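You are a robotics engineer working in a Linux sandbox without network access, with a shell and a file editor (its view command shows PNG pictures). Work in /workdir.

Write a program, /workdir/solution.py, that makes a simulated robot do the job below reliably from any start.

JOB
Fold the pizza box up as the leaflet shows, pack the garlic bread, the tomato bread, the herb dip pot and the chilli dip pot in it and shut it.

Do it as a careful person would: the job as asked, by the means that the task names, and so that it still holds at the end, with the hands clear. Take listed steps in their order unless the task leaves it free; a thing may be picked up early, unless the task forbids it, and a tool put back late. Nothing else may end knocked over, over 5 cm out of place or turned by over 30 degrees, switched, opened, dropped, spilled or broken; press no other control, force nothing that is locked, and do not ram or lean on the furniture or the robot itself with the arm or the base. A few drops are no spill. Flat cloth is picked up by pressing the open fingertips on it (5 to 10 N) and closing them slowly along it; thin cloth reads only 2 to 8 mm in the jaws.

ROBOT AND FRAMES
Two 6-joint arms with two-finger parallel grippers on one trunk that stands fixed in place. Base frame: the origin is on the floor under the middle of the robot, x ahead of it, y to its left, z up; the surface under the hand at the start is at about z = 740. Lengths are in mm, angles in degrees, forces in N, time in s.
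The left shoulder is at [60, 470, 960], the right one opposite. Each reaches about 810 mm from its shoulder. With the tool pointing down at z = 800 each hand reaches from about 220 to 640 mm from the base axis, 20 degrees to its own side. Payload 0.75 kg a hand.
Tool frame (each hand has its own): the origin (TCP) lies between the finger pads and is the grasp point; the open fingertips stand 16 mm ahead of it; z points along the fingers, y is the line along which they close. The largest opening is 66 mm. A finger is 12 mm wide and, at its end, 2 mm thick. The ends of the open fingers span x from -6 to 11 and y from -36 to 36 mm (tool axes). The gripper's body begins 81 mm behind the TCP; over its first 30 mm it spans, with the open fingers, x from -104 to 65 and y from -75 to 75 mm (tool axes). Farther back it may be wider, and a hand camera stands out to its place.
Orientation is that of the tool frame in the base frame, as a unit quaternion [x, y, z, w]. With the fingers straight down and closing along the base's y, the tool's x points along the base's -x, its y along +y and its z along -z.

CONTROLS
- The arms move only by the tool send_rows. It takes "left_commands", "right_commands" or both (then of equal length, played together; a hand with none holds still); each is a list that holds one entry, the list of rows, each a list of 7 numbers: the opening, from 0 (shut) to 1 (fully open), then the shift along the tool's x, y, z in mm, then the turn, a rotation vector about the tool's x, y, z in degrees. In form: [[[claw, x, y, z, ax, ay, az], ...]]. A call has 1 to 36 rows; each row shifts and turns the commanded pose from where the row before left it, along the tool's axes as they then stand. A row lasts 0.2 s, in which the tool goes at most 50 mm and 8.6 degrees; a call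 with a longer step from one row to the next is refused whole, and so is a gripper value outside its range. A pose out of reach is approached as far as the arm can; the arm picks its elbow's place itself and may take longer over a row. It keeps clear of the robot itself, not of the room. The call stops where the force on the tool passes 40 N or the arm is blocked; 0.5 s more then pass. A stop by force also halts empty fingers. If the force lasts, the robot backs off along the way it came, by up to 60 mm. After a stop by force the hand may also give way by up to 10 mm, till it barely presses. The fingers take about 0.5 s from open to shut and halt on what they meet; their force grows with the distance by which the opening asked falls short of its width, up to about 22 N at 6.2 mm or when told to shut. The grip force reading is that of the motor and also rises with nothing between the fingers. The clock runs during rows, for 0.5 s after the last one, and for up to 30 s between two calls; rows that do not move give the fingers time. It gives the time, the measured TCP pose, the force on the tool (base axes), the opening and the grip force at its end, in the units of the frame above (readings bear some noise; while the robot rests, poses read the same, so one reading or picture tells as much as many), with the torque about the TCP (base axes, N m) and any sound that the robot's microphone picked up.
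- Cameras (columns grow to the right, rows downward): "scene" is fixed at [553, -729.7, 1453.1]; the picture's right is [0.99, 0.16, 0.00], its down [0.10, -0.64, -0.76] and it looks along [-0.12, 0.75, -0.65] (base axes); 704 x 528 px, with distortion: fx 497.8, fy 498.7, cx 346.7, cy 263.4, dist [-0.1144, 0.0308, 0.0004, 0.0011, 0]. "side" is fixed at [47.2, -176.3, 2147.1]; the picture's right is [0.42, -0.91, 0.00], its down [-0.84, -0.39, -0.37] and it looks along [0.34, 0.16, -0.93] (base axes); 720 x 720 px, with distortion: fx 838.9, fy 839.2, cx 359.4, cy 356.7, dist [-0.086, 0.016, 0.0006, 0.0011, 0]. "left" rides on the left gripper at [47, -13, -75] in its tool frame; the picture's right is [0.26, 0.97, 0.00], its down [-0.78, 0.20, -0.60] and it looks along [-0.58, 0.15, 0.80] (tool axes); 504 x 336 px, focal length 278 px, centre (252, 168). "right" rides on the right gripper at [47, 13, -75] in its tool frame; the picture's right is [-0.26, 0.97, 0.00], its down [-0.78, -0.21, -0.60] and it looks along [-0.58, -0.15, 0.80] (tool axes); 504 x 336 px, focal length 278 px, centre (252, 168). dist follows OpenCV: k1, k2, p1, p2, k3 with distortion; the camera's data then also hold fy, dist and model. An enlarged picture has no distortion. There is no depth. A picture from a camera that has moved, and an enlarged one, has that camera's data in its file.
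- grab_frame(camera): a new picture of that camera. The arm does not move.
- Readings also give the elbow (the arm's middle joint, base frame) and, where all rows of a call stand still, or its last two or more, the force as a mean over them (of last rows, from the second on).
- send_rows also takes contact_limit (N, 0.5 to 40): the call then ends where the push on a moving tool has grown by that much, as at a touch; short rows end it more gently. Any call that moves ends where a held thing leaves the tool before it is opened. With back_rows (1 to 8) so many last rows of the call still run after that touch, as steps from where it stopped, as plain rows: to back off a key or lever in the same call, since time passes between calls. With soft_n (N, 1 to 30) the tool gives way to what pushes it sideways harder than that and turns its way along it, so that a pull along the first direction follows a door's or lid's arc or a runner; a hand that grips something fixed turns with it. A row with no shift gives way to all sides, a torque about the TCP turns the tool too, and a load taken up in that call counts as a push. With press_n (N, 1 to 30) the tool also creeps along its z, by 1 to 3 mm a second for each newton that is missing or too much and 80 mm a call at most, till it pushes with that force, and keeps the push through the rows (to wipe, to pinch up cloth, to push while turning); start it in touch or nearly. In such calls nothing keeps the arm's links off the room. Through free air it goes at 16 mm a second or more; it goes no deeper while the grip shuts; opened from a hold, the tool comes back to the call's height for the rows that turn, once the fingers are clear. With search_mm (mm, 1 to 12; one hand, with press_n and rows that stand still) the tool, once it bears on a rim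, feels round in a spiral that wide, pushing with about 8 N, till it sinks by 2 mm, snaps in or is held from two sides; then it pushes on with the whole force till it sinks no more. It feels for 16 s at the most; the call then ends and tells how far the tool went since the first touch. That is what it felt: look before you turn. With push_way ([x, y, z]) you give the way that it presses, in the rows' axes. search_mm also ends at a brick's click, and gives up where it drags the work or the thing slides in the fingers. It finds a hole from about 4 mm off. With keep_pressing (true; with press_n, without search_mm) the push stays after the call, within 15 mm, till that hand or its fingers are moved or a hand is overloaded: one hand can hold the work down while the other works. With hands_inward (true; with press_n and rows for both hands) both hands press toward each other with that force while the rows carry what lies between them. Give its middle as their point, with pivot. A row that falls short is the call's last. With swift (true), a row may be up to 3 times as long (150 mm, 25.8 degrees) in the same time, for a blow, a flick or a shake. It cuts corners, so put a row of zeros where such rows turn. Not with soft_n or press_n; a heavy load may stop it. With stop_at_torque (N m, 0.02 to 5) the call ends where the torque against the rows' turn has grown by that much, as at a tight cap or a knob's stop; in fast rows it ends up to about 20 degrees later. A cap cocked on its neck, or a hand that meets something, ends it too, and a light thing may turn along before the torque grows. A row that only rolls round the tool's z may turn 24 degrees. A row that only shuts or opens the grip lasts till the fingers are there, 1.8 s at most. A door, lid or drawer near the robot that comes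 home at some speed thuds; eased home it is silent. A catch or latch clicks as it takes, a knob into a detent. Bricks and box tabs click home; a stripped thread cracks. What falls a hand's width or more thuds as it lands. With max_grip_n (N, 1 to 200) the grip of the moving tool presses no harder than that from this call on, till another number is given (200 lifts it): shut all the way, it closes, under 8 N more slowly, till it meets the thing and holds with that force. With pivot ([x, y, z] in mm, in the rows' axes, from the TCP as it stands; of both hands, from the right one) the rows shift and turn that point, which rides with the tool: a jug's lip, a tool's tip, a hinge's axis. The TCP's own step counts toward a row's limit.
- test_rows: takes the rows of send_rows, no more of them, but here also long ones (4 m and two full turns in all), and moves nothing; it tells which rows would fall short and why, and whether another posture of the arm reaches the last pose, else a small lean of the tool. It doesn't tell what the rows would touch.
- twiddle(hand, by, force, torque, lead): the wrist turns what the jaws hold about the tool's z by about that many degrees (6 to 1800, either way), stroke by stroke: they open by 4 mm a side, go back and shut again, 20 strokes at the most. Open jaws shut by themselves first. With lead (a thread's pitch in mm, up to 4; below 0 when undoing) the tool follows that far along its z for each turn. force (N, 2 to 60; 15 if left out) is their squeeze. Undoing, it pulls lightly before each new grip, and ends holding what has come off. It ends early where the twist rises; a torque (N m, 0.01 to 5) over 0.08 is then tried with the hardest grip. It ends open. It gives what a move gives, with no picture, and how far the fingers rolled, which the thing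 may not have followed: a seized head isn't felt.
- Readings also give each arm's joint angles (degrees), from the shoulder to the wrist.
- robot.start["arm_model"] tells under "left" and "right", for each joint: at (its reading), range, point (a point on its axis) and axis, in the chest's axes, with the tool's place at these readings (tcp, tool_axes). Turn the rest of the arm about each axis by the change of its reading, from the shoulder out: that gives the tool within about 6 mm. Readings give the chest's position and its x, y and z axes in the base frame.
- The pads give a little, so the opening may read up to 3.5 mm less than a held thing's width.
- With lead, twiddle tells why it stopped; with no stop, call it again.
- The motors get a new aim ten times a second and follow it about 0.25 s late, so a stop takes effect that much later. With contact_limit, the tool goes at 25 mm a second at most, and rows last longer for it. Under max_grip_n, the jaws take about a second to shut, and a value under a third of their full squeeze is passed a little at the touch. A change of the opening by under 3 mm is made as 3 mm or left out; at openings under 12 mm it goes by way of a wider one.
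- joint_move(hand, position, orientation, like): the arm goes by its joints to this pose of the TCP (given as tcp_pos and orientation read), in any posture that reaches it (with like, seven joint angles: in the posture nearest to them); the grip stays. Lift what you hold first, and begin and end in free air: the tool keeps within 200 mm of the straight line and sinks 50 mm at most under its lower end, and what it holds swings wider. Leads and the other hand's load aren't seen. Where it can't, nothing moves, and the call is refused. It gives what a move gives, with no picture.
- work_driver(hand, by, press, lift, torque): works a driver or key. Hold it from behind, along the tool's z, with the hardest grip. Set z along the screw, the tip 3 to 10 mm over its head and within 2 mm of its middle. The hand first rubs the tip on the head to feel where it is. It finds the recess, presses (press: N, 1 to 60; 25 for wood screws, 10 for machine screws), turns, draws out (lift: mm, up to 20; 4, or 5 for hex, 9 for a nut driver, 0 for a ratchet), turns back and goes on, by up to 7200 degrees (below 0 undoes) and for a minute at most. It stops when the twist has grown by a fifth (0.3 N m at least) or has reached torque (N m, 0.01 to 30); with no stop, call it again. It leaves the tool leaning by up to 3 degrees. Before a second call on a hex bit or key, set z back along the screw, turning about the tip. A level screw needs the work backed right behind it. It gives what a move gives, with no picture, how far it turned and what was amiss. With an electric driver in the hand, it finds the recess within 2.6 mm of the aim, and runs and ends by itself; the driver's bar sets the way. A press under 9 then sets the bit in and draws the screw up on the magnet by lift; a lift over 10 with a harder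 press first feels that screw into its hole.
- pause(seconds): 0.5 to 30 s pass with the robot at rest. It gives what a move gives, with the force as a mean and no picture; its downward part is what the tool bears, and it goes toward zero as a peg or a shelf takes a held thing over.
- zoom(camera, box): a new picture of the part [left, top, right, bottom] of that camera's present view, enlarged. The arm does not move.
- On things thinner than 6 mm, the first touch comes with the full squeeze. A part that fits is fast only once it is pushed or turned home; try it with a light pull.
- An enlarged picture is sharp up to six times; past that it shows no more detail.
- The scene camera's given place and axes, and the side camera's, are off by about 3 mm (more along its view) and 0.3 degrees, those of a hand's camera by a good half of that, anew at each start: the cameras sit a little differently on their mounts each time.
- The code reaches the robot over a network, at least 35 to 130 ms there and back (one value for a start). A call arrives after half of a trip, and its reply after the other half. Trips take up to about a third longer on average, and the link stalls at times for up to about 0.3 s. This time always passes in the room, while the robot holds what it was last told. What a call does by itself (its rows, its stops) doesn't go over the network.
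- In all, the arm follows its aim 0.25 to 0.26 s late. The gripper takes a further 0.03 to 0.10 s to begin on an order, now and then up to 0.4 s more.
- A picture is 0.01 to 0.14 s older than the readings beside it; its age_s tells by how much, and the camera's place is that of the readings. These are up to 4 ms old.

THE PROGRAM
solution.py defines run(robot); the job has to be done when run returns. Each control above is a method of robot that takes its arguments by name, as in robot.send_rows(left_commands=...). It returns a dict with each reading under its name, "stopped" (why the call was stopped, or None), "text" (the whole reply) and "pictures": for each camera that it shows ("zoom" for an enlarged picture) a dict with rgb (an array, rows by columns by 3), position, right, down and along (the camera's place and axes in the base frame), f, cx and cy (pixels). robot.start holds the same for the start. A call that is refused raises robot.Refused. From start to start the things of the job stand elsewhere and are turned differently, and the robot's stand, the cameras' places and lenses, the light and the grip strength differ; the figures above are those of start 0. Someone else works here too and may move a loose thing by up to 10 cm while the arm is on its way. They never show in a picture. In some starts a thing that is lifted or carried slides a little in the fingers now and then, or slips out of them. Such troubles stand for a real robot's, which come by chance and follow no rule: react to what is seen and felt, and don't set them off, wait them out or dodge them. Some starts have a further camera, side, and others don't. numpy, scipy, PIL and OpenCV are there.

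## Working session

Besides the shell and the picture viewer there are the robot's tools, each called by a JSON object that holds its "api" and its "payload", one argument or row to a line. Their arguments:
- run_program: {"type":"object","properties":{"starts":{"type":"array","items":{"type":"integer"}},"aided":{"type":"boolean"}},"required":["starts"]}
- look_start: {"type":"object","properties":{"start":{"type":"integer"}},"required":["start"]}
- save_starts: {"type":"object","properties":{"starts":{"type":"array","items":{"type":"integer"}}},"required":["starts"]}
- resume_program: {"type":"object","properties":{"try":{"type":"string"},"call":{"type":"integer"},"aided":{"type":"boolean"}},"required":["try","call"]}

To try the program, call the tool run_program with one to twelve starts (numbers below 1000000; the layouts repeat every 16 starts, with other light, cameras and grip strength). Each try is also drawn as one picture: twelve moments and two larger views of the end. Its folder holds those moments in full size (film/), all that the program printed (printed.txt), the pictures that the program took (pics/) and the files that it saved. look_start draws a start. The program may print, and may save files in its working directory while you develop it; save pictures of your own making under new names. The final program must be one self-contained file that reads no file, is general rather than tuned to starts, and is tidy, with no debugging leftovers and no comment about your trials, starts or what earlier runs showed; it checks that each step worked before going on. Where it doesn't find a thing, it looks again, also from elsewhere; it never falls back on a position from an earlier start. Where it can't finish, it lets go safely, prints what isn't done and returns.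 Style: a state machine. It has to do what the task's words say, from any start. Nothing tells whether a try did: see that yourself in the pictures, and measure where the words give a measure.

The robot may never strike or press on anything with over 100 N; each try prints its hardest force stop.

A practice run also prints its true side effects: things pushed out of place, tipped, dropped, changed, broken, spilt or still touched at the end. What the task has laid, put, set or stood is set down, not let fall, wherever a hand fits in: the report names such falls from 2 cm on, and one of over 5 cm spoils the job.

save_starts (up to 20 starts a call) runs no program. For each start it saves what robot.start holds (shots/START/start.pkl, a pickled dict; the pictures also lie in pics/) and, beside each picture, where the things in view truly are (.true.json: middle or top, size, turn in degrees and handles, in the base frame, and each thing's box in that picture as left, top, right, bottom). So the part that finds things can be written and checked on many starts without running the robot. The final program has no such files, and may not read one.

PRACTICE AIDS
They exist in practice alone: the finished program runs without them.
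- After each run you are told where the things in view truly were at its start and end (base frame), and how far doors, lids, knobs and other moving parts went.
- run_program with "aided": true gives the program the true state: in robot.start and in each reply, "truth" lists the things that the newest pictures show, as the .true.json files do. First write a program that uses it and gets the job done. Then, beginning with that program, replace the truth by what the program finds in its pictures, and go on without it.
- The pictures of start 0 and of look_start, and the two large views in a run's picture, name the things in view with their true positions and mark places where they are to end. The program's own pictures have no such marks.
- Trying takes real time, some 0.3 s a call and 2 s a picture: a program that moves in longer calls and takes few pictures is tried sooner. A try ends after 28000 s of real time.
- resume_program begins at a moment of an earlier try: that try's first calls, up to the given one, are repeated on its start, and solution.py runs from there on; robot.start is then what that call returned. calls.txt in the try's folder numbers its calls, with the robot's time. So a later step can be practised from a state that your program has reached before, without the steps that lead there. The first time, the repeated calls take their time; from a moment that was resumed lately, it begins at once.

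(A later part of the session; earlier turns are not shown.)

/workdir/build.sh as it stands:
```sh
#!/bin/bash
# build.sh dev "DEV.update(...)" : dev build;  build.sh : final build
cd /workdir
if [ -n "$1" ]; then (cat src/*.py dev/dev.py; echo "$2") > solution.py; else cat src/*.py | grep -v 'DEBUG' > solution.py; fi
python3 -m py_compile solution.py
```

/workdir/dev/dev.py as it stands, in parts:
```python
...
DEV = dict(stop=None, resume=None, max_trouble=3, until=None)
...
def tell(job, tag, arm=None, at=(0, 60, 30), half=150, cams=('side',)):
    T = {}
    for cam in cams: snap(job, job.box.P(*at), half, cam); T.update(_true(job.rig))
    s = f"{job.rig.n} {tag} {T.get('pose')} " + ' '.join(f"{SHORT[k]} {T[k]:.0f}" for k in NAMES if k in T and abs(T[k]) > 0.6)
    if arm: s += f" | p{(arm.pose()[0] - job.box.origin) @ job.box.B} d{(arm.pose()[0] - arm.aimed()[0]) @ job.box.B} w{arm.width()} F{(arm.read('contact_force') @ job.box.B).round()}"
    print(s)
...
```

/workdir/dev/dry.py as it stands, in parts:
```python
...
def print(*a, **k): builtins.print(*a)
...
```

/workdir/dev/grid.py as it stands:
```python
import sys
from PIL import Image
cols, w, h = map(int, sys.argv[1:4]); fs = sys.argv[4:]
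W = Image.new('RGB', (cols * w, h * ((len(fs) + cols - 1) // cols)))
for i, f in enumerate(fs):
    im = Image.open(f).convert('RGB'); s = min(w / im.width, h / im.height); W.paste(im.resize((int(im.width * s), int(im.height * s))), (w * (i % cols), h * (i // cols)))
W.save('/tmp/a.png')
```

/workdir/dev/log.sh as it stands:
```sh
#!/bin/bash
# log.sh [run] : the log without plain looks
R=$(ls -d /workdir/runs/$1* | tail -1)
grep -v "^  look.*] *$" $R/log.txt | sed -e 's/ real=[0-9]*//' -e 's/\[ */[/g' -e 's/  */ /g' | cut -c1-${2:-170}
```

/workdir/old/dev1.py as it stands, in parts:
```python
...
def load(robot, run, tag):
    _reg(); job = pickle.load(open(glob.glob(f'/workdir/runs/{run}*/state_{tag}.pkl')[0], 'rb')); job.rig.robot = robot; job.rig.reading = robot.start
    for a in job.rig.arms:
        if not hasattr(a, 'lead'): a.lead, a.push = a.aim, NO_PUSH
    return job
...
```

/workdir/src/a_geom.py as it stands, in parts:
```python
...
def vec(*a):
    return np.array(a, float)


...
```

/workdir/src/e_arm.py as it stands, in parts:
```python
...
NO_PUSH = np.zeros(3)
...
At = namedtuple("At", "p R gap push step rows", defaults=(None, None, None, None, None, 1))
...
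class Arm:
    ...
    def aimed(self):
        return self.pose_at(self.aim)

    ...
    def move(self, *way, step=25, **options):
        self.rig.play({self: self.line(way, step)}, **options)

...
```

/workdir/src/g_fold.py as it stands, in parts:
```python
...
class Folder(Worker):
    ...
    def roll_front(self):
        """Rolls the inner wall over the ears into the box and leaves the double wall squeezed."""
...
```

```bash
cd /workdir; dev/log.sh 095_start2 170 | sed -n '/lock_front/,$p' | head -70
```

```text
== lock_front @365 t=800
371 rolled [381. 135. 1.] nW 88 fW 86 nFE 90 fFE 90 nBE 91 fBE 88 FW 90 WT 21 IW 128 | p[-1.5 89.2 19.2] d[-1.5 4.1 -0.2] w31.9 F[-4. 1. 6.]
374 squeezed [381. 135. 1.] nW 89 fW 88 nFE 90 fFE 90 nBE 91 fBE 88 FW 90 WT 60 IW 120 | p[-1.7 95.7 21.2] d[-1.7 2.2 2.2] w8.0 F[-8. 6. 7.]
 posture right 5 4
385 pressed [383. 132. 1.] nW 89 fW 88 nFE 90 fFE 90 nBE 91 fBE 88 FW 90 WT 60 IW 119 | p[-52.2 104. 71.1] d[2.8 2. 13.1] w0.0 F[4. 5. 36.]
388 opened [376. 130. -1.] tip 5 nW 88 fW 88 nFE 90 fFE 90 nBE 91 fBE 88 FW 90 WT 53 IW 121 BW 3 | p[-53.8 102.8 67.2] d[1.2 0.8 9.2] w0.0 F[1. 1. 34.]
 look 392 l 0.94/116 [367.6 124.6 -1.7] err [0.6 -0.4 0.3] FW 50/52 WT 71/36 IW 30/72
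While locking the inner wall: the tabs have not clicked home
 at lock_front
 snap 394 trouble [367. 125. -2.] tip 0 fW 86 FW 52 WT 36 IW 72 BW -0
 look 407 * 0.93/704 [367.6 124.9 -1.8] err [0.6 -0.1 0.2] WT 66/36 IW 41/72
== lock_front @407 t=887
 look 411 l 0.88/21 [368.6 127.7 -2. ] err [0.6 0.7 -0. ] WT 66/36 IW 41/72
415 rolled [368. 126. -2.] nW 91 fW 91 nFE 110 fFE 110 nBE 91 fBE 88 FW 61 WT 20 IW 101 | p[-2.9 99. 22.2] d[-2.9 13.9 2.8] w41.8 F[-11. 9. 18.]
418 squeezed [368. 126. -2.] nW 88 fW 85 nFE 90 fFE 90 nBE 91 fBE 88 FW 90 WT 10 IW -1 | p[-0.5 96. 25. ] d[-0.5 2.5 6. ] w1.9 F[-9. 8. 12.]
421 squeezed [368. 126. -2.] nW 88 fW 85 nFE 90 fFE 90 nBE 91 fBE 88 FW 89 WT 11 IW -1 | p[0.4 96.4 19.6] d[0.4 2.9 0.6] w1.9 F[-4. 3. 0.]
424 squeezed [368. 126. -2.] nW 87 fW 84 nFE 90 fFE 90 nBE 91 fBE 88 FW 89 WT 11 IW -2 | p[0.2 96.4 19.9] d[0.2 2.9 0.9] w1.9 F[-3. 3. 0.]
While locking the inner wall: the inner wall has not gone in
 at squeeze_front < roll_front < lock_front
 snap 426 trouble [368. 126. -2.] tip 0 fW 84 FW 89 WT 11 IW -2 BW 0
 look 440 * 0.89/618 [365.6 115.5 -2. ] err [-0.4 -0.5 -0. ] FW 50 WT 27/28 IW 33/29
== lock_front @440 t=961
 STOP 447 send_rows stopped in row 26 (left hand): the held thing left the tool; the commanded pose is now the measured one
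While locking the inner wall: stopped in row 26 (left hand): the held thing left the tool; the commanded pose is now the measured one
 at call < _logged < play < move < go < roll_front < lock_front
 snap 451 trouble [368. 113. -3.] tip 0 fW 83 FW 7 WT 111 IW 59 BW 0
 look 465 * 0.89/632 [364.8 108.8 -3.3] err [-0.2 -0.2 -0.3] FW 18 WT 53/66 IW 47/33
== lock_front @465 t=1014
 look 469 l 1.00/14 [365.5 109.7 -3.2] err [0.5 0.7 -0.2] WT 53/66 IW 47/33
473 rolled [365. 109. -3.] nW 87 fW 83 nFE 95 fFE 95 nBE 91 fBE 88 FW 8 WT 107 IW 66 | p[-4.7 95. 14.7] d[-4.7 9.9 -4.7] w31.9 F[-4. 2. 3.]
476 squeezed [366. 108. -4.] nW 87 fW 83 nFE 90 fFE 90 nBE 91 fBE 88 WT 159 IW -18 | p[-0.5 112.7 19.5] d[-0.5 19.2 0.5] w15.6 F[-13. 15. 15.]
479 squeezed [371. 103. -6.] nW 87 fW 83 nFE 90 fFE 90 nBE 91 fBE 88 FW 6 WT 131 IW -35 | p[5.9 134.1 10.7] d[5.9 40.6 -8.3] w6.8 F[-8. 24. 4.]
 posture right 9 4
491 pressed [364. 55. -5.] tip 4 nW 68 fW 83 nFE 90 fFE 90 nBE 91 fBE 88 WT 90 IW 1 | p[-57.3 104.5 63.8] d[-2.3 2.5 5.8] w0.0 F[1. 5. 35.]
494 opened [363. 56. -5.] nW 68 fW 83 nFE 90 fFE 90 nBE 91 fBE 88 WT 90 IW 4 | p[-55.2 102.8 61.6] d[-0.2 0.8 3.6] w0.0 F[1. 2. 36.]
 look 498 l 0.46/67 [363.5 92. -4.2] err [0.5 36. 0.8] FW 96/12 WT 94/84 IW 138/4
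While locking the inner wall: the box does not look as expected
 at look < inspect < lock_front
 snap 500 trouble [363. 56. -5.] tip 0 fW 83 FW 12 WT 84 IW 4 BW 0
 look 513 * 0.90/613 [362.9 56.1 -4.6] err [-0.1 0.1 0.4] FW 16 WT 14 IW 77/4
== lock_front @513 t=1118
== raise_walls @513 t=1118
slide [362.9 56.1 -4.6] to [395. 140. 0.]
 look 515 l 1.00/35 [363.3 54.4 -4.2] err [0.3 -1.6 0.8] WT 13/84 IW 76/4
 look 519 r 0.98/44 [362.3 55.9 -4.5] err [-0.7 -0.1 0.5] WT 13/84 IW 76/4
 look 527 l 0.98/158 [397.5 138.8 1.2] err [-0.5 -1.2 0.2] WT 15/84 IW 77/4
 look 529 l 0.97/31 [397.3 139.8 1.1] err [-0.7 -0.2 0.1] WT 14/84 IW 77/4
 w 3.4
 look 539 l 0.96/165 [399.8 137.2 0.4] err [-0.2 -0.8 0.4] nW 90/89 WT 15/84 IW 78/4
== raise_walls @539 t=1183
== raise_front @539 t=1183
 look 544 l 0.68/28 [400.3 138.6 0.7] err [0.3 0.6 0.7] WT 15/84 IW 78/4
 w 1.9
 look 554 l 0.98/111 [398.8 138.5 1. ] err [0.8 -0.5 0. ] FW 49 WT 9/65 IW 24/-7
== raise_front @554 t=1221
Not done: locking the inner wall, raising back wall and lid, folding wings and flap, lifting the lid off the table, packing, bringing the lid over, shutting the lid, the 
```

```bash
cd /workdir; for s in 1 3 6; do echo "--- $s"; dev/log.sh 095_start$s 190 | sed -n '/== raise_front/,$p' | head -34 | awk '/== raise_lid/{exit} {print}'; done; ls runs/095_start2/pics | sed -n '1,200p' | tr '\n' ' '
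```

```text
--- 1
== raise_front @329 t=751
 w 58.7 50.8 50.8
 look 346 l 0.97/192 [376.2 181.8 0.6] err [-4.8 2.8 -0.4] WT 6/14 IW 10/-1
== raise_front @346 t=781
slide [376.2 181.8 0.6] to [395. 125. 0.]
 look 348 l 1.00/45 [375.5 181.4 0.8] err [-5.5 2.4 -0.2] WT 6/14 IW 10/-1
 look 354 l 0.96/188 [400.6 121.8 -1.1] err [-4.4 2.8 -0.1] WT 6/14 IW 10/-1
 look 359 l 0.97/28 [400.2 121.9 -1.1] err [-4.8 1.9 -0.1] WT 5/14 IW 9/-1
 w 0.0
 look 370 l 0.58/80 [402.5 152.2 -1.6] err [-4.5 34.2 0.4] FW 27/-0 WT 9 IW 18/-1
While raising the front wall: the box does not look as expected
 at look < inspect < raise_front
 snap 372 trouble [407. 118. -2.] tip 0 fW 85 FW -0 IW -1 BW 0 lid -0
 look 386 * 0.98/757 [400.4 119.9 -2. ] err [-4.6 1.9 0. ] FW 2 WT 5 IW 2/-1
== raise_front @386 t=869
 look 388 l 0.97/31 [399.7 119.8 -2. ] err [-5.3 1.8 0. ] WT 6/11
 w 57.8 48.8 48.8
 look 402 l 0.97/192 [401.6 114. -2.3] err [-4.4 2. -0.3] WT 6/15 IW 12/3
== raise_front @402 t=899
 look 407 l 0.97/29 [401.8 114.3 -2.3] err [-5.2 2.3 -0.3] WT 6/15 IW 12/3
 w 2.7
 look 416 l 0.94/128 [401. 114.9 -2. ] err [-5. 2.9 0. ] FW 50 WT 6/20 IW 18/5
== raise_front @416 t=941
== lock_front @416 t=941
 look 418 l 0.83/24 [400.7 115.2 -1.9] err [-5.3 3.2 0.1] WT 6/20 IW 17/5
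422 rolled [406. 112. -2.] nW 90 fW 90 nFE 90 fFE 90 nBE 90 fBE 91 FW 89 WT 97 IW 60 | p[-3. 90.1 15.8] d[-3. 5. -3.6] w32.6 F[-4. 1. 4.]
425 squeezed [406. 113. -3.] nW 90 fW 89 nFE 90 fFE 90 nBE 90 fBE 91 FW 90 WT 75 IW 106 | p[-2.8 94. 19.6] d[-2.8 0.5 0.6] w8.3 F[-7. 4. 4.]
 posture right 5 4
 >> 435 heard: click, click
437 pressed [413. 113. -2.] nW 92 fW 89 nFE 90 fFE 90 nBE 90 fBE 91 FW 90 WT 82 IW 99 | p[-59.9 103.3 56.9] d[-4.9 1.3 -1.1] w0.0 F[-1. 6. 31.]
440 opened [413. 113. -2.] nW 92 fW 89 nFE 90 fFE 90 nBE 90 fBE 91 FW 90 WT 86 IW 93 | p[-59.9 103.1 56.6] d[-4.9 1.1 -1.4] w0.0 F[-1. 4. 32.]
 look 444 l 0.91/145 [416.8 113.3 -2.4] err [-4.2 1.3 0.6] FW 87/89 WT 78/86 IW 97/93
 miss [0.6 1.4 -0.2] F [1.6 -0.7 19.6]
--- 3
== raise_front @287 t=646
 w 61.2 53.2 53.2
 look 305 l 0.96/175 [373.6 178.7 1.7] err [2.6 3.7 -0.3] WT 6/3 IW 23/25
== raise_front @305 t=676
slide [373.6 178.7 1.7] to [375. 140. 0.]
 w 2.1
 look 328 l 0.94/109 [381.5 136.5 0.4] err [2.5 2.5 0.4] FW 49 WT 9/3 IW 15/21
== raise_front @328 t=727
== lock_front @328 t=727
 look 330 l 1.00/23 [381.1 138. 0.6] err [2.1 4. 0.6] WT 9/3 IW 15/21
334 rolled [379. 134. 0.] nW 87 fW 86 nFE 90 fFE 90 nBE 90 fBE 88 FW 90 WT 25 IW 127 | p[-4.5 88.1 16.5] d[-4.5 3. -2.9] w32.2 F[-3. -0. 8.]
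337 squeezed [379. 137. 0.] nW 88 fW 88 nFE 90 fFE 90 nBE 90 fBE 88 FW 90 WT 60 IW 120 | p[-5.2 96.8 14. ] d[-5.2 3.3 -5. ] w8.0 F[-7. 6. 3.]
 posture right 3 4
 REFUSED 349 joint_move it found no way there; nothing moved
 STOP 347 send_rows right hand out of reach, approached as far as the arm can: row 3 (row 3: joint 2 at its end (1 is at the shoulder); short by 10.0 mm and 1.0 degrees)
While locking the inner wall: right hand out of reach, approached as far as the arm can: row 3 (row 3: joint 2 at its end (1 is at the shoulder); short by 10.0 mm and 1.0 degrees)
 at call < _logged < play < move < press_tabs_home < lock_front
 snap 350 trouble [374. 128. -3.] tip 0 fW 88 FW 90 WT 64 IW 116 BW -0
 >> 351 heard: click, click
 astray right [-16.4 1.5 -15.6]
 look 364 * 0.82/498 [351.4 87.5 -6.3] err [1.4 2.5 -0.3] FW 87 WT 60/81 IW 131
== lock_front @364 t=800
 look 368 l 0.92/24 [350.9 88.5 -6.4] err [0.9 3.5 -0.4] WT 60/81 IW 131/98
372 rolled [350. 85. -6.] nW 89 fW 89 nFE 90 fFE 90 nBE 90 fBE 88 FW 90 WT 81 IW 98 | p[-4.4 97.4 12.8] d[-4.4 12.3 -6.6] w31.8 F[-3. 2. 0.]
375 squeezed [350. 86. -7.] nW 89 fW 89 nFE 90 fFE 90 nBE 90 fBE 88 FW 90 WT 68 IW 112 | p[-3.6 95.4 16.8] d[-3.6 1.9 -2.2] w8.0 F[-7. 6. 2.]
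 posture right 3 6
 REFUSED 386 joint_move it found no way there; nothing moved
 STOP 384 send_rows right hand out of reach, approached as far as the arm can: row 1 (row 1: the arm would meet the robot's body; short by 8.0 mm and 1.0 degrees)
While locking the inner wall: right hand out of reach, approached as far as the arm can: row 1 (row 1: the arm would meet the robot's body; short by 8.0 mm and 1.0 degrees)
 at call < _logged < play < move < press_tabs_home < lock_front
 snap 387 trouble [356. 85. -7.] tip 0 fW 89 FW 90 WT 73 IW 107 BW -0
 >> 389 heard: click, click
 astray right [-2.6 5.1 17.9]
 look 400 * 0.85/596 [359.1 71.5 -4.6] err [2.1 2.5 -0.6] FW 87 WT 66/79 IW 86
--- 6
== raise_front @297 t=708
 w 61.9 52.9 52.9
 look 314 l 0.94/187 [430.3 98.5 -1.9] err [10.3 2.5 0.1] WT 6/15 IW 13/-1
== raise_front @314 t=738
slide [430.3 98.5 -1.9] to [409. 50. 0.]
 look 316 l 0.88/36 [430.4 96.1 -1.7] err [10.4 0.1 0.3] WT 5/15 IW 11/-1
 look 322 l 0.92/164 [415. 54.6 -0.8] err [11. 1.6 0.2] WT 5/15 IW 12/-1
 look 327 l 0.96/27 [414.4 54.3 -0.8] err [10.4 1.3 0.2] WT 5/15 IW 11/-1
 w 2.5
 look 339 l 0.81/109 [414.3 52.4 -0.8] err [10.3 0.4 0.2] FW 50 WT 0/17 IW 17/1
== raise_front @339 t=804
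== lock_front @339 t=804
 look 341 l 0.97/28 [413.5 53. -0.5] err [9.5 2. 0.5] WT 0/17 IW 16/1
345 rolled [404. 51. -1.] nW 90 fW 90 nFE 90 fFE 90 nBE 88 fBE 90 FW 89 WT 97 IW 61 | p[-1.9 91.9 14.2] d[-1.9 6.8 -5.2] w32.0 F[-2. 1. 5.]
348 squeezed [404. 53. -2.] nW 90 fW 90 nFE 90 fFE 90 nBE 88 fBE 90 FW 90 WT 74 IW 106 | p[-1.7 95.8 20.2] d[-1.7 2.3 1.2] w8.3 F[-8. 6. 5.]
 posture right 9 4
 >> 358 heard: click, click
360 pressed [413. 51. 0.] nW 92 fW 89 nFE 90 fFE 90 nBE 88 fBE 90 FW 90 WT 83 IW 97 | p[-56.9 101.5 55.5] d[-1.9 -0.5 -2.5] w0.0 F[0. 8. 31.]
363 opened [413. 51. 0.] nW 92 fW 89 nFE 90 fFE 90 nBE 88 fBE 90 FW 90 WT 86 IW 93 | p[-56.9 101.3 55.4] d[-1.9 -0.7 -2.6] w0.0 F[-2. 3. 33.]
 look 367 l 0.82/126 [429.1 49.6 -0.1] err [10.1 -0.4 -0.1] FW 85/89 WT 93/86 IW 121/93
 miss [3.5 3.3 -0. ] F [-2.6 1. 19.1]
000_left.json 000_left.png 000_right.json 000_right.png 000_scene.json 000_scene.png 000_side.json 000_side.png 005_scene.json 005_scene.png 007_left.json 007_left.png 011_right.json 011_right.png 016_left.json 016_left.png 018_left.json 018_left.png 021_left.json 021_left.png 023_left.json 023_left.png 026_left.json 026_left.png 028_left.json 028_left.png 031_left.json 031_left.png 033_left.json 033_left.png 038_right.json 038_right.png 040_right.json 040_right.png 043_right.json 043_right.png 045_right.json 045_right.png 048_right.json 048_right.png 050_right.json 050_right.png 053_right.json 053_right.png 055_right.json 055_right.png 060_left.json 060_left.png 063_left.json 063_left.png 065_left.json 065_left.png 068_left.json 068_left.png 072_right.json 072_right.png 074_right.json 074_right.png 077_right.json 077_right.png 081_left.json 081_left.png 086_right.json 086_right.png 096_left.json 096_left.png 099_left.json 099_left.png 116_left.json 116_left.png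 118_left.json 118_left.png 123_right.json 123_right.png 132_left.json 132_left.png 135_left.json 135_left.png 149_left.json 149_left.png 151_left.json 151_left.png 168_left.json 168_left.png 170_left.json 170_left.png 183_left.json 183_left.png 188_left.json 188_left.png 198_left.json 198_left.png 202_left.json 202_left.png 206_right.json 206_right.png 215_left.json 215_left.png 217_left.json 217_left.png 235_left.json 235_left.png 237_left.json 237_left.png 252_left.json 252_left.png 254_left.json 254_left.png 264_left.json 264_left.png 269_left.json 269_left.png 278_left.json 278_left.png 285_left.json 285_left.png 295_left.json 295_left.png 297_left.json 297_left.png 307_left.json 307_left.png 309_left.json 309_left.png 321_left.json 321_left.png 325_left.json 325_left.png 331_left.json 331_left.png 337_left.json 337_left.png 349_left.json 349_left.png 353_left.json 353_left.png 363_left.json 363_left.png 365_left.json 365_left.png 376_left.json 376_left.png 378_left.json 378_left.png 392_left.json 392_left.png 394_left.json 394_left.png 400_left.json 400_left.png 406_left.json 406_left.png 416_left.json 416_left.png 418_left.json 418_left.png 422_zoom.json 422_zoom.png 426_zoom.json 426_zoom.png 437_zoom.json 437_zoom.png 440_zoom.json 440_zoom.png 444_left.json 444_left.png 445_zoom.json 445_zoom.png 446_zoom.json 446_zoom.png 454_scene.json 454_scene.png 456_left.json 456_left.png 459_right.json 459_right.png 464_left.json 464_left.png 468_zoom.json 468_zoom.png 471_zoom.json 471_zoom.png 475_zoom.json 475_zoom.png 478_zoom.json 478_zoom.png 479_zoom.json 479_zoom.png 480_zoom.json 480_zoom.png 488_scene.json 488_scene.png 490_left.json 490_left.png 493_right.json 493_right.png 498_left.json 498_left.png 504_zoom.json 504_zoom.png 
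```

```bash
cd /workdir; P=runs/095_start2/pics; python3 dev/grid.py 2 640 640 $P/422_zoom.png $P/426_zoom.png $P/437_zoom.png $P/440_zoom.png; grep -n "" runs/095_start2/calls.txt | sed -n '426,442p' | cut -c1-200
```

```text
426:426 929.6 s zoom
427:427 931.4 s send_rows
428:428 933.0 s send_rows
429:429 934.1 s send_rows
430:430 935.7 s send_rows
431:431 937.7 s send_rows
432:432 941.0 s send_rows
433:433 945.4 s send_rows
434:434 945.5 s grab_frame
435:435 949.5 s send_rows
436:436 949.6 s grab_frame
437:437 953.6 s send_rows
438:438 957.4 s send_rows
439:439 957.5 s grab_frame
440:440 961.3 s send_rows
441:441 967.6 s send_rows
442:442 969.8 s send_rows
```

View /tmp/a.png

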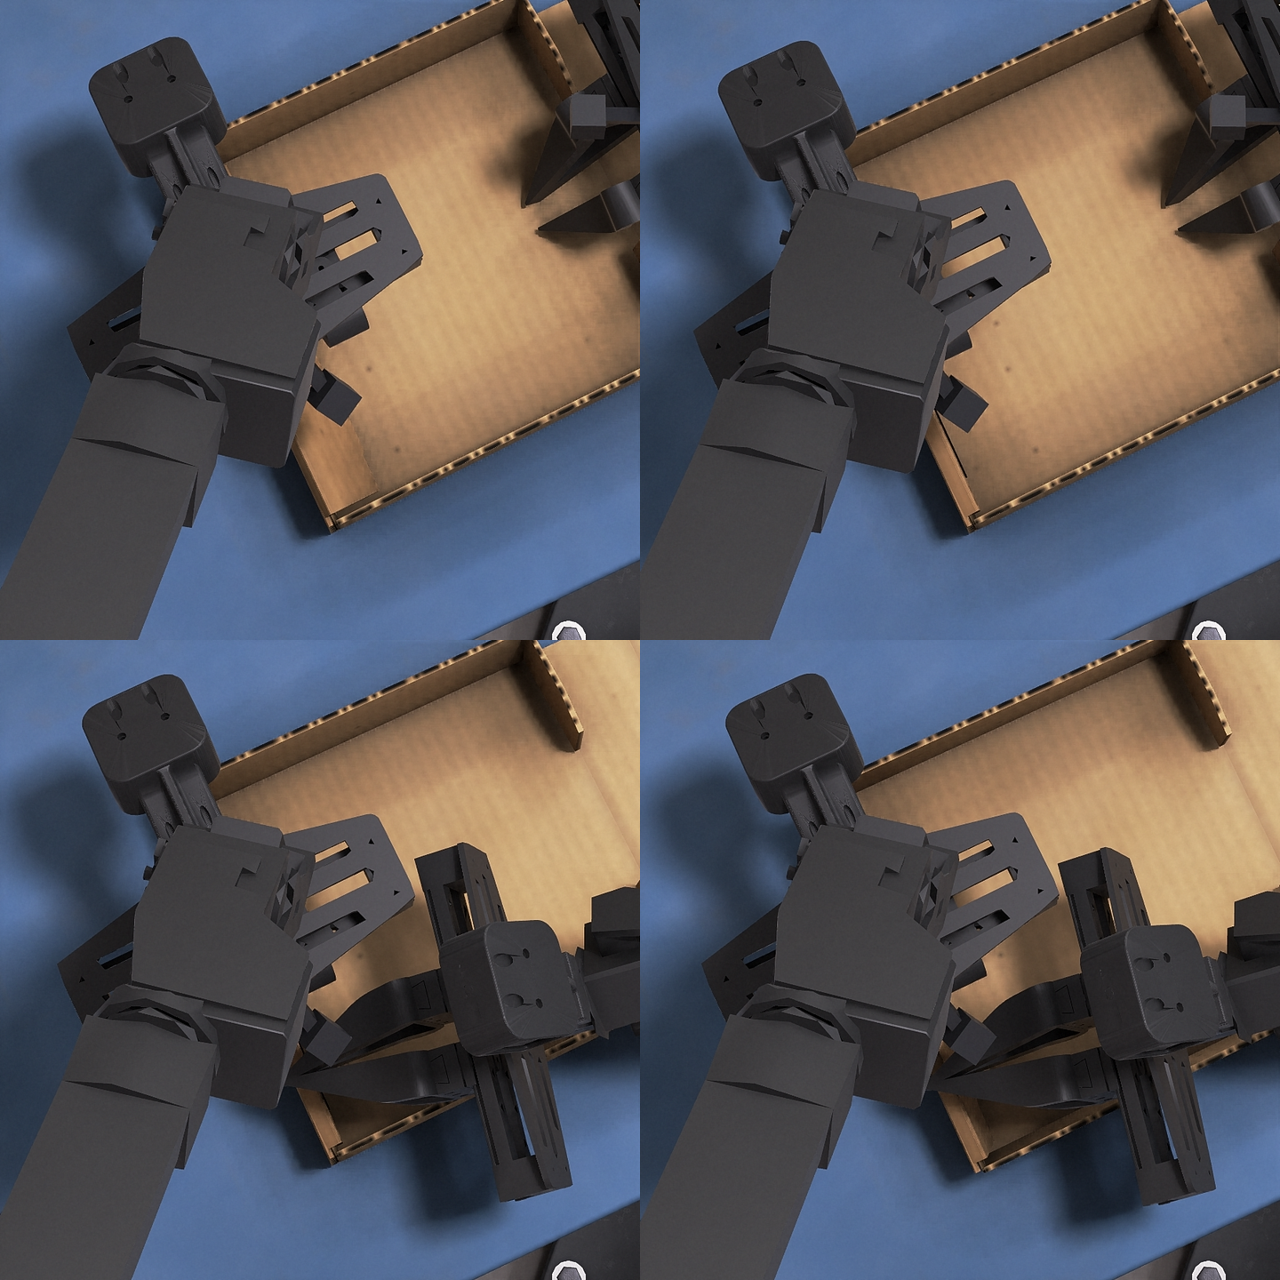

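```bash
cd /workdir; ls runs/095_start3/pics | grep zoom.png | tr '\n' ' '; grep -n zoom runs/095_start3/calls.txt | tr '\n' ' '; grep "^edge" runs/095_start*/log.txt | cut -c1-200
```

```text
380_zoom.png 383_zoom.png 397_zoom.png 398_zoom.png 420_zoom.png 423_zoom.png 436_zoom.png 437_zoom.png 458_zoom.png 461_zoom.png 474_zoom.png 475_zoom.png 492_zoom.png 493_zoom.png 532_zoom.png 535_zoom.png 538_zoom.png 541_zoom.png 542_zoom.png 543_zoom.png 334:334 740.5 s zoom 337:337 748.8 s zoom 349:349 768.4 s zoom 350:350 768.5 s zoom 372:372 817.1 s zoom 375:375 825.3 s zoom 386:386 844.7 s zoom 387:387 844.8 s zoom 408:408 893.2 s zoom 411:411 901.4 s zoom 422:422 919.9 s zoom 423:423 920.0 s zoom 440:440 949.8 s zoom 441:441 949.9 s zoom 478:478 1035.7 s zoom 481:481 1043.9 s zoom 484:484 1052.2 s zoom 487:487 1060.4 s zoom 488:488 1060.5 s zoom 489:489 1060.6 s zoom runs/095_start1/log.txt:edge 215.0 garl 656,-180,176 s0.68; toma 546,508,23 s0.79; herb 444,-312,0 s0.89; chil 287,475,0 s0.53;
runs/095_start2/log.txt:edge 215.0 garl 465,467,165 s0.79; toma 671,422,168 s0.73; herb 403,-294,0 s0.89; chil 590,-282,0 s0.86;
runs/095_start3/log.txt:edge 265.0 garl 353,485,157 s0.82; toma 640,476,-2 s0.77; herb 396,-292,0 s0.93; chil 644,-182,0 s0.77;
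runs/095_start4/log.txt:edge 255.0 garl 332,350,12 s0.80; toma 466,380,170 s0.78; herb 520,-310,0 s0.85; chil 644,-253,0 s0.77;
runs/095_start5/log.txt:edge 305.0 garl 452,430,2 s0.78; toma 586,394,-4 s0.73; herb 534,-314,0 s0.87; chil 688,-254,0 s0.77;
runs/095_start6/log.txt:edge 325.0 garl 424,388,2 s0.76; toma 630,372,12 s0.75; herb 662,-153,0 s0.82; chil 668,-252,0 s0.80;
```

```bash
cd /workdir; P=runs/095_start3/pics; python3 dev/grid.py 2 704 528 $P/398_zoom.png $P/437_zoom.png; dev/log.sh 095_start1 190 | sed -n '/== pack/,$p' | head -30;  dev/log.sh 095_start1 190 | head -12
```

```text
== pack @710 t=1576
 thing 713 garl 646,-182,136 s0.86 ([299.0, 477.0, 750.0], -86.0, 0)
While packing: there is no place for the box that suits the next move
 at arrange < pack
 snap 715 trouble [374. 57. 2.] tip 0 fW 89 BW 22 lid -1 fWg 102
== pack @725 t=1609
 thing 727 garl 643,-178,141 s0.86 ([299.0, 477.0, 750.0], -86.0, 0)
While packing: there is no place for the box that suits the next move
 at arrange < pack
 snap 729 trouble [374. 57. 2.] tip 0 fW 89 BW 22 lid -1 fWg 102
== pack @739 t=1639
 thing 741 garl 646,-182,140 s0.85 ([299.0, 477.0, 750.0], -86.0, 0)
While packing: there is no place for the box that suits the next move
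 at arrange < pack
 snap 743 trouble [374. 57. 2.] tip 0 fW 89 WT 88 BW 22 lid -1 fWg 102
HALT
== survey @0 t=0
survey [361.1 101.4 -6.8] 0.98 245 [366. 99. -7.]
left calib [1.2 0.6 0.9 0.9 1.1 0.7 0.9 1.8] [0. -0.1 0.2 -0.1 -0. 3.3 -3.9 2.1 -1.3 -0.3 -0.9 -0.1 -0. 0.3 -0.2 0. -0.6 -0.3 -0.2 0.1 0. ] [-2.9 -0.1 1.8]
right calib [2.8 1.5 2.1 1. 1.9 1.9 2.5 1.2] [-0.7 -0.1 0.2 1.9 0.3 -2.1 -0.4 2.5 -1. -0.4 -0.5 -0.6 -0.2 0.7 -0.3 -0.4 0.6 0.4 0.1 0.2 -0. ] [-1.5 0.7 0.4]
== find_things @46 t=89
edge 215.0 garl 656,-180,176 s0.68; toma 546,508,23 s0.79; herb 444,-312,0 s0.89; chil 287,475,0 s0.53;
== raise_walls @60 t=118
slide [361.6 101.1 -6.9] to [395. 125. 0.]
 w 59.9 51.3 51.3
 look 89 l 0.97/205 [394.3 126.4 -0.8] err [-4.7 2.4 0.2] nW -0/0
== raise_walls @89 t=187
 w 59.8 50.4 50.4
```

View /tmp/a.png

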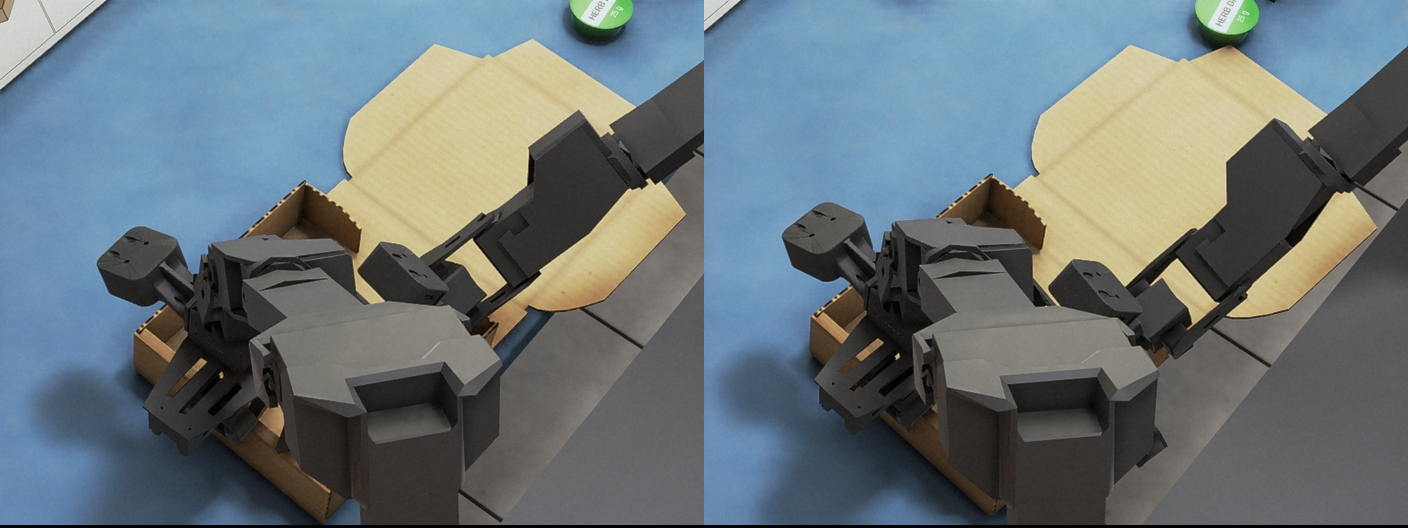

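```bash
cd /workdir; ls exp | tr '\n' ' '; grep -l -i "click" exp/* | tr '\n' ' '; echo; grep -h "heard" runs/0[3-6]*/log.txt runs/0[3-6]*/printed.txt 2>/dev/null | wc -l; grep -l "click" runs/*/printed.txt runs/*/log.txt 2>/dev/null | tr '\n' ' '; python3 - <<'E'
import pickle
s=pickle.load(open('/workdir/shots/0/start.pkl','rb'))
print(s['arm_model']['right']['range'], s['arm_model']['right']['at'])
E
```

```text
e1.py e10.py e11.py e12.py e13.py e14.py e15.py e16.py e17.py e18.py e19.py e2.py e20.py e21.py e22.py e23.py e24.py e25.py e26.py e27.py e28.py e29.py e3.py e30.py e31.py e32.py e33.py e34.py e35.py e36.py e37.py e4.py e40.py e5.py e6.py e7.py e8.py e9.py lib.py x1.py x2.py x3.py x3b.py x4.py x5.py x6.py x7.py xlib.py 
1
runs/043_start0/printed.txt runs/095_start2/printed.txt runs/075_start0/log.txt runs/095_start1/log.txt runs/095_start2/log.txt runs/095_start3/log.txt runs/095_start6/log.txt [[-175.0, 175.0], [-104.0, 70.0], [0.0, 0.0], [2.0, 178.0], [-175.0, 175.0], [-105.0, 126.0], [-175.0, 175.0]] [52.42, 18.98, 0.0, 67.69, 0.15, 94.56, 52.0]
```

```bash
cd /workdir; for f in exp/x*.py; do echo "== $f"; cat $f | cut -c1-220 | head -30; done | head -150; ls -d runs/0[6-7]* | tr '\n' ' '
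```

```text
== exp/x1.py
def pushing(R, wall, slope, gap=None, force=0, clear=0, r=33):
    if slope <= 105:
        tip = on_inner_wall(wall, slope, 47.7, 1.5) + vec(0, 9 + clear, -12)
    else:
        slack = 4 * max(sin(slope), 0) + 3 * np.clip((230 - slope) / 40, 0, 1)
        tip = on_inner_wall(wall, slope, r, 2.5) + (slack + clear) * Y
    gap = gap or min(OPEN, (98.5 + 25 * cos(wall) - tip[1]) / cos(15))
    return At(tip + heading(-15)[0] * gap / 2, turn(X, -15) @ R, gap, -force * heading(slope)[1])
def exp(self):
    arm = self.left; R = axes(X)
    first = pushing(R, self.box['front wall'], 74, 50, 0, 10)
    self.swing(arm, self.box.place([first._replace(p=first.p + 50 * Z)])[0]); self.go(arm, first)
    tell(self, 'start', arm)
    for st in [(49, 74, 50), (65, 85, 50, 1), (75, 105, 50, 1), (80, 120, 60, 2), (80, 135, 66, 2), (80, 150, 66, 2), (80, 165, 66, 3), (80, 180, 66, 4), (80, 195, 56, 4), (80, 210, None, 5), (83, 225, None, 5), (88, 240
        self.go(arm, pushing(R, *st), step=6)
        if st[1] >= 120: tell(self, st, arm)
DEV.update(exp=exp, resume=('068_start0', 288))
== exp/x2.py
def pushing(R, wall, slope, gap=None, force=0, r=33, clear=0):
    if slope <= 105:
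        tip = on_inner_wall(wall, slope, 47.7, 1.5) + vec(0, 9 + clear, -12)
    else:
        slack = 4 * max(sin(slope), 0) + 3 * np.clip((230 - slope) / 40, 0, 1)
        tip = on_inner_wall(wall, slope, r, 2.5) + (slack + clear) * Y
    gap = gap or min(OPEN, (98.5 + 25 * cos(wall) - tip[1]) / cos(15))
    return At(tip + heading(-15)[0] * gap / 2, turn(X, -15) @ R, gap, -force * heading(slope)[1])
def exp(self):
    arm = self.left; R = axes(X)
    first = pushing(R, self.box['front wall'], 74, 50, 0, 33, 10)
    self.swing(arm, self.box.place([first._replace(p=first.p + 50 * Z)])[0]); self.go(arm, first)
    self.go(arm, *[pushing(R, *st) for st in [(49, 74, 50), (65, 85, 50, 1), (75, 105, 50, 1), (85, 120, 60, 2), (88, 135, 66, 2, 28)]], step=6)
    for st in [(88, 150, 66, 4, 22), (88, 165, 66, 7, 18), (88, 180, 66, 10, 16), (88, 195, 66, 12, 16), (88, 195, 66, 3, 34), (88, 210, None, 5, 38), (88, 225, None, 5, 40), (88, 238, None, 5, 40)]:
        self.go(arm, pushing(R, *st), step=6); tell(self, st, arm)
    self.go(arm, At(vec(0, 80, 11), R, 38, NO_PUSH, rows=4)); tell(self, 'low', arm)
    self.go(arm, At(vec(0, 90, 11), R, 0, rows=6), At(rows=3)); tell(self, 'squeeze', arm)
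    self.go(arm, At(vec(0, 92, 11), push=8 * Y + 5 * Z, rows=4), At(rows=3)); tell(self, 'push', arm)
    self.go(arm, At(vec(0, 92, 11), push=-10 * Z, rows=4), At(rows=3)); tell(self, 'down', arm)
    self.go(arm, At(vec(0, 93, 11), push=NO_PUSH, gap=16, rows=4), At(rows=3)); tell(self, '16', arm)
DEV.update(exp=exp, resume=('068_start0', 288))
== exp/x3.py
def pry_x(job, arm, name, hold, N, P, H, rolls=(8, 18, 24, 30, 37, 44)):
    (crease, length), out = CREASES[name], PANELS[name][1]
    def lever(R, roll, width):
        T = turn(cross(out, Z), roll)
        return At(crease + (length - 61.5) * out + 1.5 * Z + corner_lift(R) + T @ out * width / 2, T @ R)
    R = job.prepare(on_box(arm, across(out), lambda R: [lever(R, -2.6, OPEN), lever(R, 22, 58), lever(R, 44, 40)]), hold)
    start = lever(R, -4, OPEN)
    job.go(arm, At(start.p + 7 * Z, start.R)); arm.settle()
    job.go(arm, At(start.p + 1.5 * Z, step=4), At(push=-P * Z))
    Ms = []
    for roll in np.arange(-3.4, 0.5, 0.6):
        Ms.append(float(round(arm.read('wrist_torque') @ job.box.B @ cross(out, Z), 1)))
        if Ms[-1] < -0.3: break
        job.go(arm, lever(R, roll, OPEN))
    job.unsure[name] = (20, 10); o = []
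    def st(tag, pic=False):
        s = f"{tag}:w{arm.width():.1f} F{arm.read('contact_force')[2]:.0f}"
        if pic:
            snap(job, job.box.P(*crease), 120, 'scene'); T = _true(job.rig)
            s += f" a{T.get(name, -99):.0f}"
        o.append(s)
    with suppress(Stopped):
        if H: job.go(arm, At(push=-P * Z - H * out))
        arm.grip(0, max_grip_n=N); o.append(f"grip w{arm.width()} f{arm.read('finger_force')}")
        d = arm.width() - length
        job.go(arm, *(lever(R, roll, d * cos(roll) + math.sqrt(length**2 - (d * sin(roll))**2))._replace(push=-P * Z - H * out * (roll < 20)) for roll in rolls)); st(rolls[-1], True)
        job.rig.wait(2); st('held')
    p, T = arm.aimed(); arm.gap = arm.width() + 1
    arm.move(At(rows=2), At(push=NO_PUSH, rows=4), At(p - 25 * T[:, 2], rows=3), At(p - 25 * T[:, 2] + 45 * Z, gap=OPEN), max_grip_n=200)
    st('up', True); o.append(f"shift {_true(job.rig).get('pose', 0) - job.box.state[:3]}")
== exp/x3b.py
def pry_x(job, arm, name, hold, N, P, H, rolls=(8, 18, 24, 30, 37, 44)):
    (crease, length), out = CREASES[name], PANELS[name][1]
    def lever(R, roll, width):
        T = turn(cross(out, Z), roll)
        return At(crease + (length - 61.5) * out + 1.5 * Z + corner_lift(R) + T @ out * width / 2, T @ R)
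    R = job.prepare(on_box(arm, across(out), lambda R: [lever(R, -2.6, OPEN), lever(R, 22, 58), lever(R, 44, 40)]), hold)
    start = lever(R, -4, OPEN)
    job.go(arm, At(start.p + 7 * Z, start.R)); arm.settle()
    job.go(arm, At(start.p + 1.5 * Z, step=4), At(push=-P * Z))
    Ms = []
    for roll in np.arange(-3.4, 0.5, 0.6):
        Ms.append(round(arm.read('wrist_torque') @ job.box.B @ cross(out, Z), 2))
        if Ms[-1] < -0.3: break
        job.go(arm, lever(R, roll, OPEN))
    job.unsure[name] = (20, 10); o = []
    def st(tag):
        snap(job, job.box.P(*crease), 120, 'side'); T = _true(job.rig)
        if name not in T: snap(job, job.box.P(*crease), 120, 'scene'); T = _true(job.rig)
        F = arm.read('contact_force')
        o.append(f"{tag}:w{arm.width():.1f} a{T.get(name, -99):.0f} F{F[2]:.0f}" + (f" tip{T['base']:.0f}" if T.get('base', 0) > 1 else ''))
    with suppress(Stopped):
        t = job.rig.reading['time_s']; arm.grip(0, max_grip_n=N); o.append(f"grip w{arm.width()} f{arm.read('finger_force')} {job.rig.reading['time_s'] - t:.1f}s")
        for roll in rolls:
            job.go(arm, lever(R, roll, arm.width())._replace(push=-P * Z - H * out)); st(roll)
            if arm.width() < 38: break
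    p, T = arm.aimed(); arm.gap = arm.width() + 2
    arm.move(At(gap=min(arm.gap + 6, OPEN), push=NO_PUSH, rows=4), At(p - 25 * T[:, 2]), At(p - 25 * T[:, 2] + 45 * Z, gap=OPEN), max_grip_n=200)
    print('PRY', name, N, P, H, Ms, ' | '.join(o))
    def pic(tag):
        snap(job, job.box.P(-40, 0, 40), 220, 'side'); T = _true(job.rig)
== exp/x4.py
def squeeze_front(self, R):
    arm = self.left
    def about_top(tilt, width, z=15):
        T = turn(X, -tilt)
        return At(vec(0, 98, 49) + T @ vec(0, -width / 2, z - 49), T @ R)
    tip = (arm.pose()[0] - self.box.origin) @ self.box.B - Y * arm.width() / 2
    gap = 44
    self.go(arm, At(tip + vec(0, 2, -2) + heading(14)[0] * gap / 2, turn(X, 14) @ R, gap, 4 * Y, rows=4))
    tell(self, 'tilted', arm)
    self.go(arm, about_top(-14, 26, 17)._replace(gap=0, push=3 * Y, rows=5), At(rows=3))
    tell(self, 'squeezed', arm)
    for tilt in (-9, -4, 0, 5, 0):
        self.go(arm, about_top(tilt, max(arm.width() - 3, 9), 17)._replace(rows=3), At(rows=2))
        tell(self, tilt, arm)
    raise _Halt
Folder.squeeze_front = squeeze_front
== exp/x5.py
def ex(job):
    for arm, name, end, hold in ((job.left, 'near wall', 88, 'across from near wall'), (job.left, 'far wall', 88, 'across from far wall'),
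                                 (job.left, 'inner wall', 60, 'floor from behind'), (job.right, 'flap', 60, 'floor from the front'),
                                 (job.right, 'near wing', 88, 'across from near wing'), (job.right, 'far wing', 88, 'across from far wing')):
        print('PRY', name)
        try:
            job.pry(arm, name, end, hold); job.inspect(arm, 15)
        except Trouble as e:
            print('trouble', e); job.back_off()
== exp/x6.py
def level_x(job, arm, name):
    (crease, length), out = CREASES[name], PANELS[name][1]
    def lever(R, roll):
        T = turn(cross(out, Z), roll)
        z = max(33 * sin(-roll) - 3, 33 * sin(roll))
        return At(crease + (length - 61.5 + 33) * out + (1.5 + z) * Z + corner_lift(R), T @ R)
    R = job.prepare(on_box(arm, across(out), lambda R: [lever(R, -2.6), lever(R, 22), lever(R, 44)]), None)
    start = lever(R, -7)
    job.go(arm, At(start.p + 6 * Z)); arm.settle()
    job.go(arm, start._replace(step=4), At(push=-20 * Z))
    ax = job.box.B @ cross(out, Z); o = []
    for roll in (-7, -5.5, -4.5, -3.5, -2.5, -1.5, -0.5, 1, -1.5, -2.5, -3.5, -4.5, -6):
        job.go(arm, lever(R, roll))
        p, Rm = arm.pose(); y = Rm[:, 1] * np.sign(Rm[:, 1] @ job.box.B @ out)
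        o.append(f"{roll}:({np.degrees(np.arcsin(y[2])):.1f} M{arm.read('wrist_torque') @ ax:.2f} F{arm.read('contact_force')[2]:.0f} z{p[2] - TABLE - corner_lift(R)[2]:.1f})")
    print(name, 'lean', round(np.degrees(np.arcsin(R[2, 0]))), *o)
    arm.leave()
def ex(job):
    for arm, name in ((job.left, 'near wall'), (job.left, 'far wall'), (job.left, 'inner wall'), (job.right, 'flap'), (job.right, 'near wing'), (job.right, 'far wing')):
        level_x(job, arm, name)
runs/060_start0 runs/061_start0 runs/063_start0 runs/064_start0 runs/065_start0 runs/065_start3 runs/066_start0 runs/067_start0 runs/068_start0 runs/069_start0 runs/070_start0 runs/071_start0 runs/071_start3 runs/071_start6 runs/072_start0 runs/072_start3 runs/072_start6 runs/073_start3 runs/074_start0 runs/075_start0 runs/076_start3 runs/077_start3 runs/078_start3 runs/079_start3 
```

```bash
cd /workdir; cp -r src backup/src_095; cat exp/xlib.py | head -20; cat > exp/y1.py <<'E'
def exp(self):
    arm = self.left
    self.roll_front()
    p, R = arm.aimed()
    for grip, force in ((17, 20), (17, 28), (17, 35), (200, 35)):
        arm.move(At(gap=0, push=-force * Z, rows=5), At(rows=3), max_grip_n=grip)
        tell(self, (grip, force), arm)
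    for push in (vec(0, 8, -33), vec(0, -8, -33), vec(6, 0, -33)):
        arm.move(At(push=self.box.B @ push, rows=4), At(rows=2))
        tell(self, push, arm)
    arm.move(At(push=NO_PUSH, rows=4))
    tell(self, 'end', arm)
DEV.update(exp=exp, resume=('095_start2', 365))
E
./build.sh dev "$(cat exp/y1.py)"
```

```text
def truth(job, tag, cams=('side', 'scene')):
    T = {}
    for cam in cams: snap(job, job.box.P(0, -20, 60), 150, cam); T.update(_true(job.rig))
    print('  TRUE', job.rig.n, tag, T.get('pose'), ' '.join(f"{SHORT[k]} {T[k]:.0f}" for k in NAMES if k in T and 'front' not in k and k not in ('wall top', 'inner wall')))
    return T
```

{"api": "resume_program", "payload": {
  "try": "095_start2",
  "call": 365,
  "aided": true
}}

```text
start 2: the program ran to its end; ended at 840 s after 25 calls; force stops 1, the hardest at 40 N; side effects: pizza is still touched; pizza front is still touched; pizza inner is still touched; picture: runs/096_start2/film.png
truly, at the start (base frame, mm): pizza box middle [411.0, 154.0, 741.0], turned 159.0 degrees; garlic bread middle [466.0, 466.0, 750.0], turned -105.0 degrees; pizza box inside top [410.0, 153.0, 743.0], turned 159.0 degrees; tomato bread middle [671.0, 419.0, 750.0], turned -102.0 degrees; herb dip pot middle [401.0, -296.0, 751.0], turned -76.0 degrees; chilli dip pot middle [588.0, -284.0, 751.0], turned -108.0 degrees; pizza box wall top middle [463.0, 293.0, 741.0], turned to 0.0 degrees (shut 90.0, open 0.0); pizza box inner wall middle [472.0, 318.0, 741.0], turned to 0.0 degrees (shut 90.0, open 0.0); pizza box front wall middle [453.0, 267.0, 741.0], turned to -0.0 degrees (shut 90.0, open 0.0); pizza box right front ear middle [346.0, 309.0, 741.0], turned to -0.0 degrees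 (shut 90.0, open 0.0); pizza box lid middle [328.0, -67.0, 741.0], turned to 0.0 degrees (shut 90.0, open 0.0); pizza box left front ear middle [562.0, 228.0, 741.0], turned to -0.0 degrees (shut 90.0, open 0.0); pizza box back wall middle [369.0, 41.0, 741.0], turned to -0.0 degrees (shut 90.0, open 0.0); pizza box left lid wing middle [426.0, -107.0, 741.0], turned to 0.0 degrees (shut 90.0, open 0.0); pizza box right lid wing middle [228.0, -33.0, 741.0], turned to 0.0 degrees (shut 90.0, open 0.0); pizza box left back ear middle [477.0, 1.0, 741.0], turned to 0.0 degrees (shut 90.0, open 0.0)
truly, at the end (base frame, mm): pizza box middle [381.0, 135.0, 742.0], turned -179.0 degrees; garlic bread middle [466.0, 466.0, 750.0], turned -105.0 degrees; pizza box inside top [381.0, 133.0, 743.0], turned -179.0 degrees; tomato bread middle [671.0, 419.0, 750.0], turned -102.0 degrees; herb dip pot middle [401.0, -296.0, 751.0], turned -76.0 degrees; chilli dip pot middle [588.0, -284.0, 751.0], turned -108.0 degrees; pizza box inner wall middle [379.0, 225.0, 770.0], turned to 118.4 degrees (shut 90.0, open 0.0); pizza box front wall middle [379.0, 231.0, 766.0], turned to 90.5 degrees (shut 90.0, open 0.0); pizza box wall top middle [379.0, 228.0, 792.0], turned to 61.2 degrees (shut 90.0, open 0.0); pizza box back wall middle [383.0, 14.0, 742.0], turned to 0.5 degrees (shut 90.0, open 0.0); pizza box right front ear middle [316.0, 227.0, 767.0], turned to 89.9 degrees (shut 90.0, open 0.0); pizza box left front ear middle [442.0, 229.0, 767.0], turned to 89.9 degrees (shut 90.0, open 0.0); pizza box right back ear middle [318.0, 41.0, 766.0], turned to 91.3 degrees (shut 90.0, open 0.0); pizza box left back ear middle [448.0, 42.0, 766.0], turned to 88.0 degrees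 (shut 90.0, open 0.0); pizza box right side middle [289.0, 133.0, 766.0], turned to 88.8 degrees (shut 90.0, open 0.0); pizza box left side middle [473.0, 137.0, 766.0], turned to 88.0 degrees (shut 90.0, open 0.0)
truly, parts that move: pizza box wall top turns from 90 (shut) to 0 (open) degrees: 0 at the start, -0.1 to 61.4 on the way, 61.2 at the end; pizza box inner wall turns from 90 (shut) to 0 (open) degrees: 0 at the start, -0.1 to 128.8 on the way, 118.4 at the end; pizza box front wall turns from 90 (shut) to 0 (open) degrees: -0 at the start, -5.5 to 90.6 on the way, 90.5 at the end; pizza box right front ear turns from 90 (shut) to 0 (open) degrees: -0 at the start, -39.6 to 152.7 on the way, 89.9 at the end; pizza box lid turns from 90 (shut) to 0 (open) degrees: 0 at the start, -0.2 to 0.7 on the way, -0.2 at the end; pizza box left front ear turns from 90 (shut) to 0 (open) degrees: -0 at the start, -24.1 to 152.9 on the way, 89.9 at the end; pizza box back wall turns from 90 (shut) to 0 (open) degrees: -0 at the start, -0.8 to 0.5 on the way, 0.5 at the end; pizza box left lid wing turns from 90 (shut) to 0 (open) degrees: 0 at the start, 0 to 0.3 on the way, 0.2 at the end
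HALT
```

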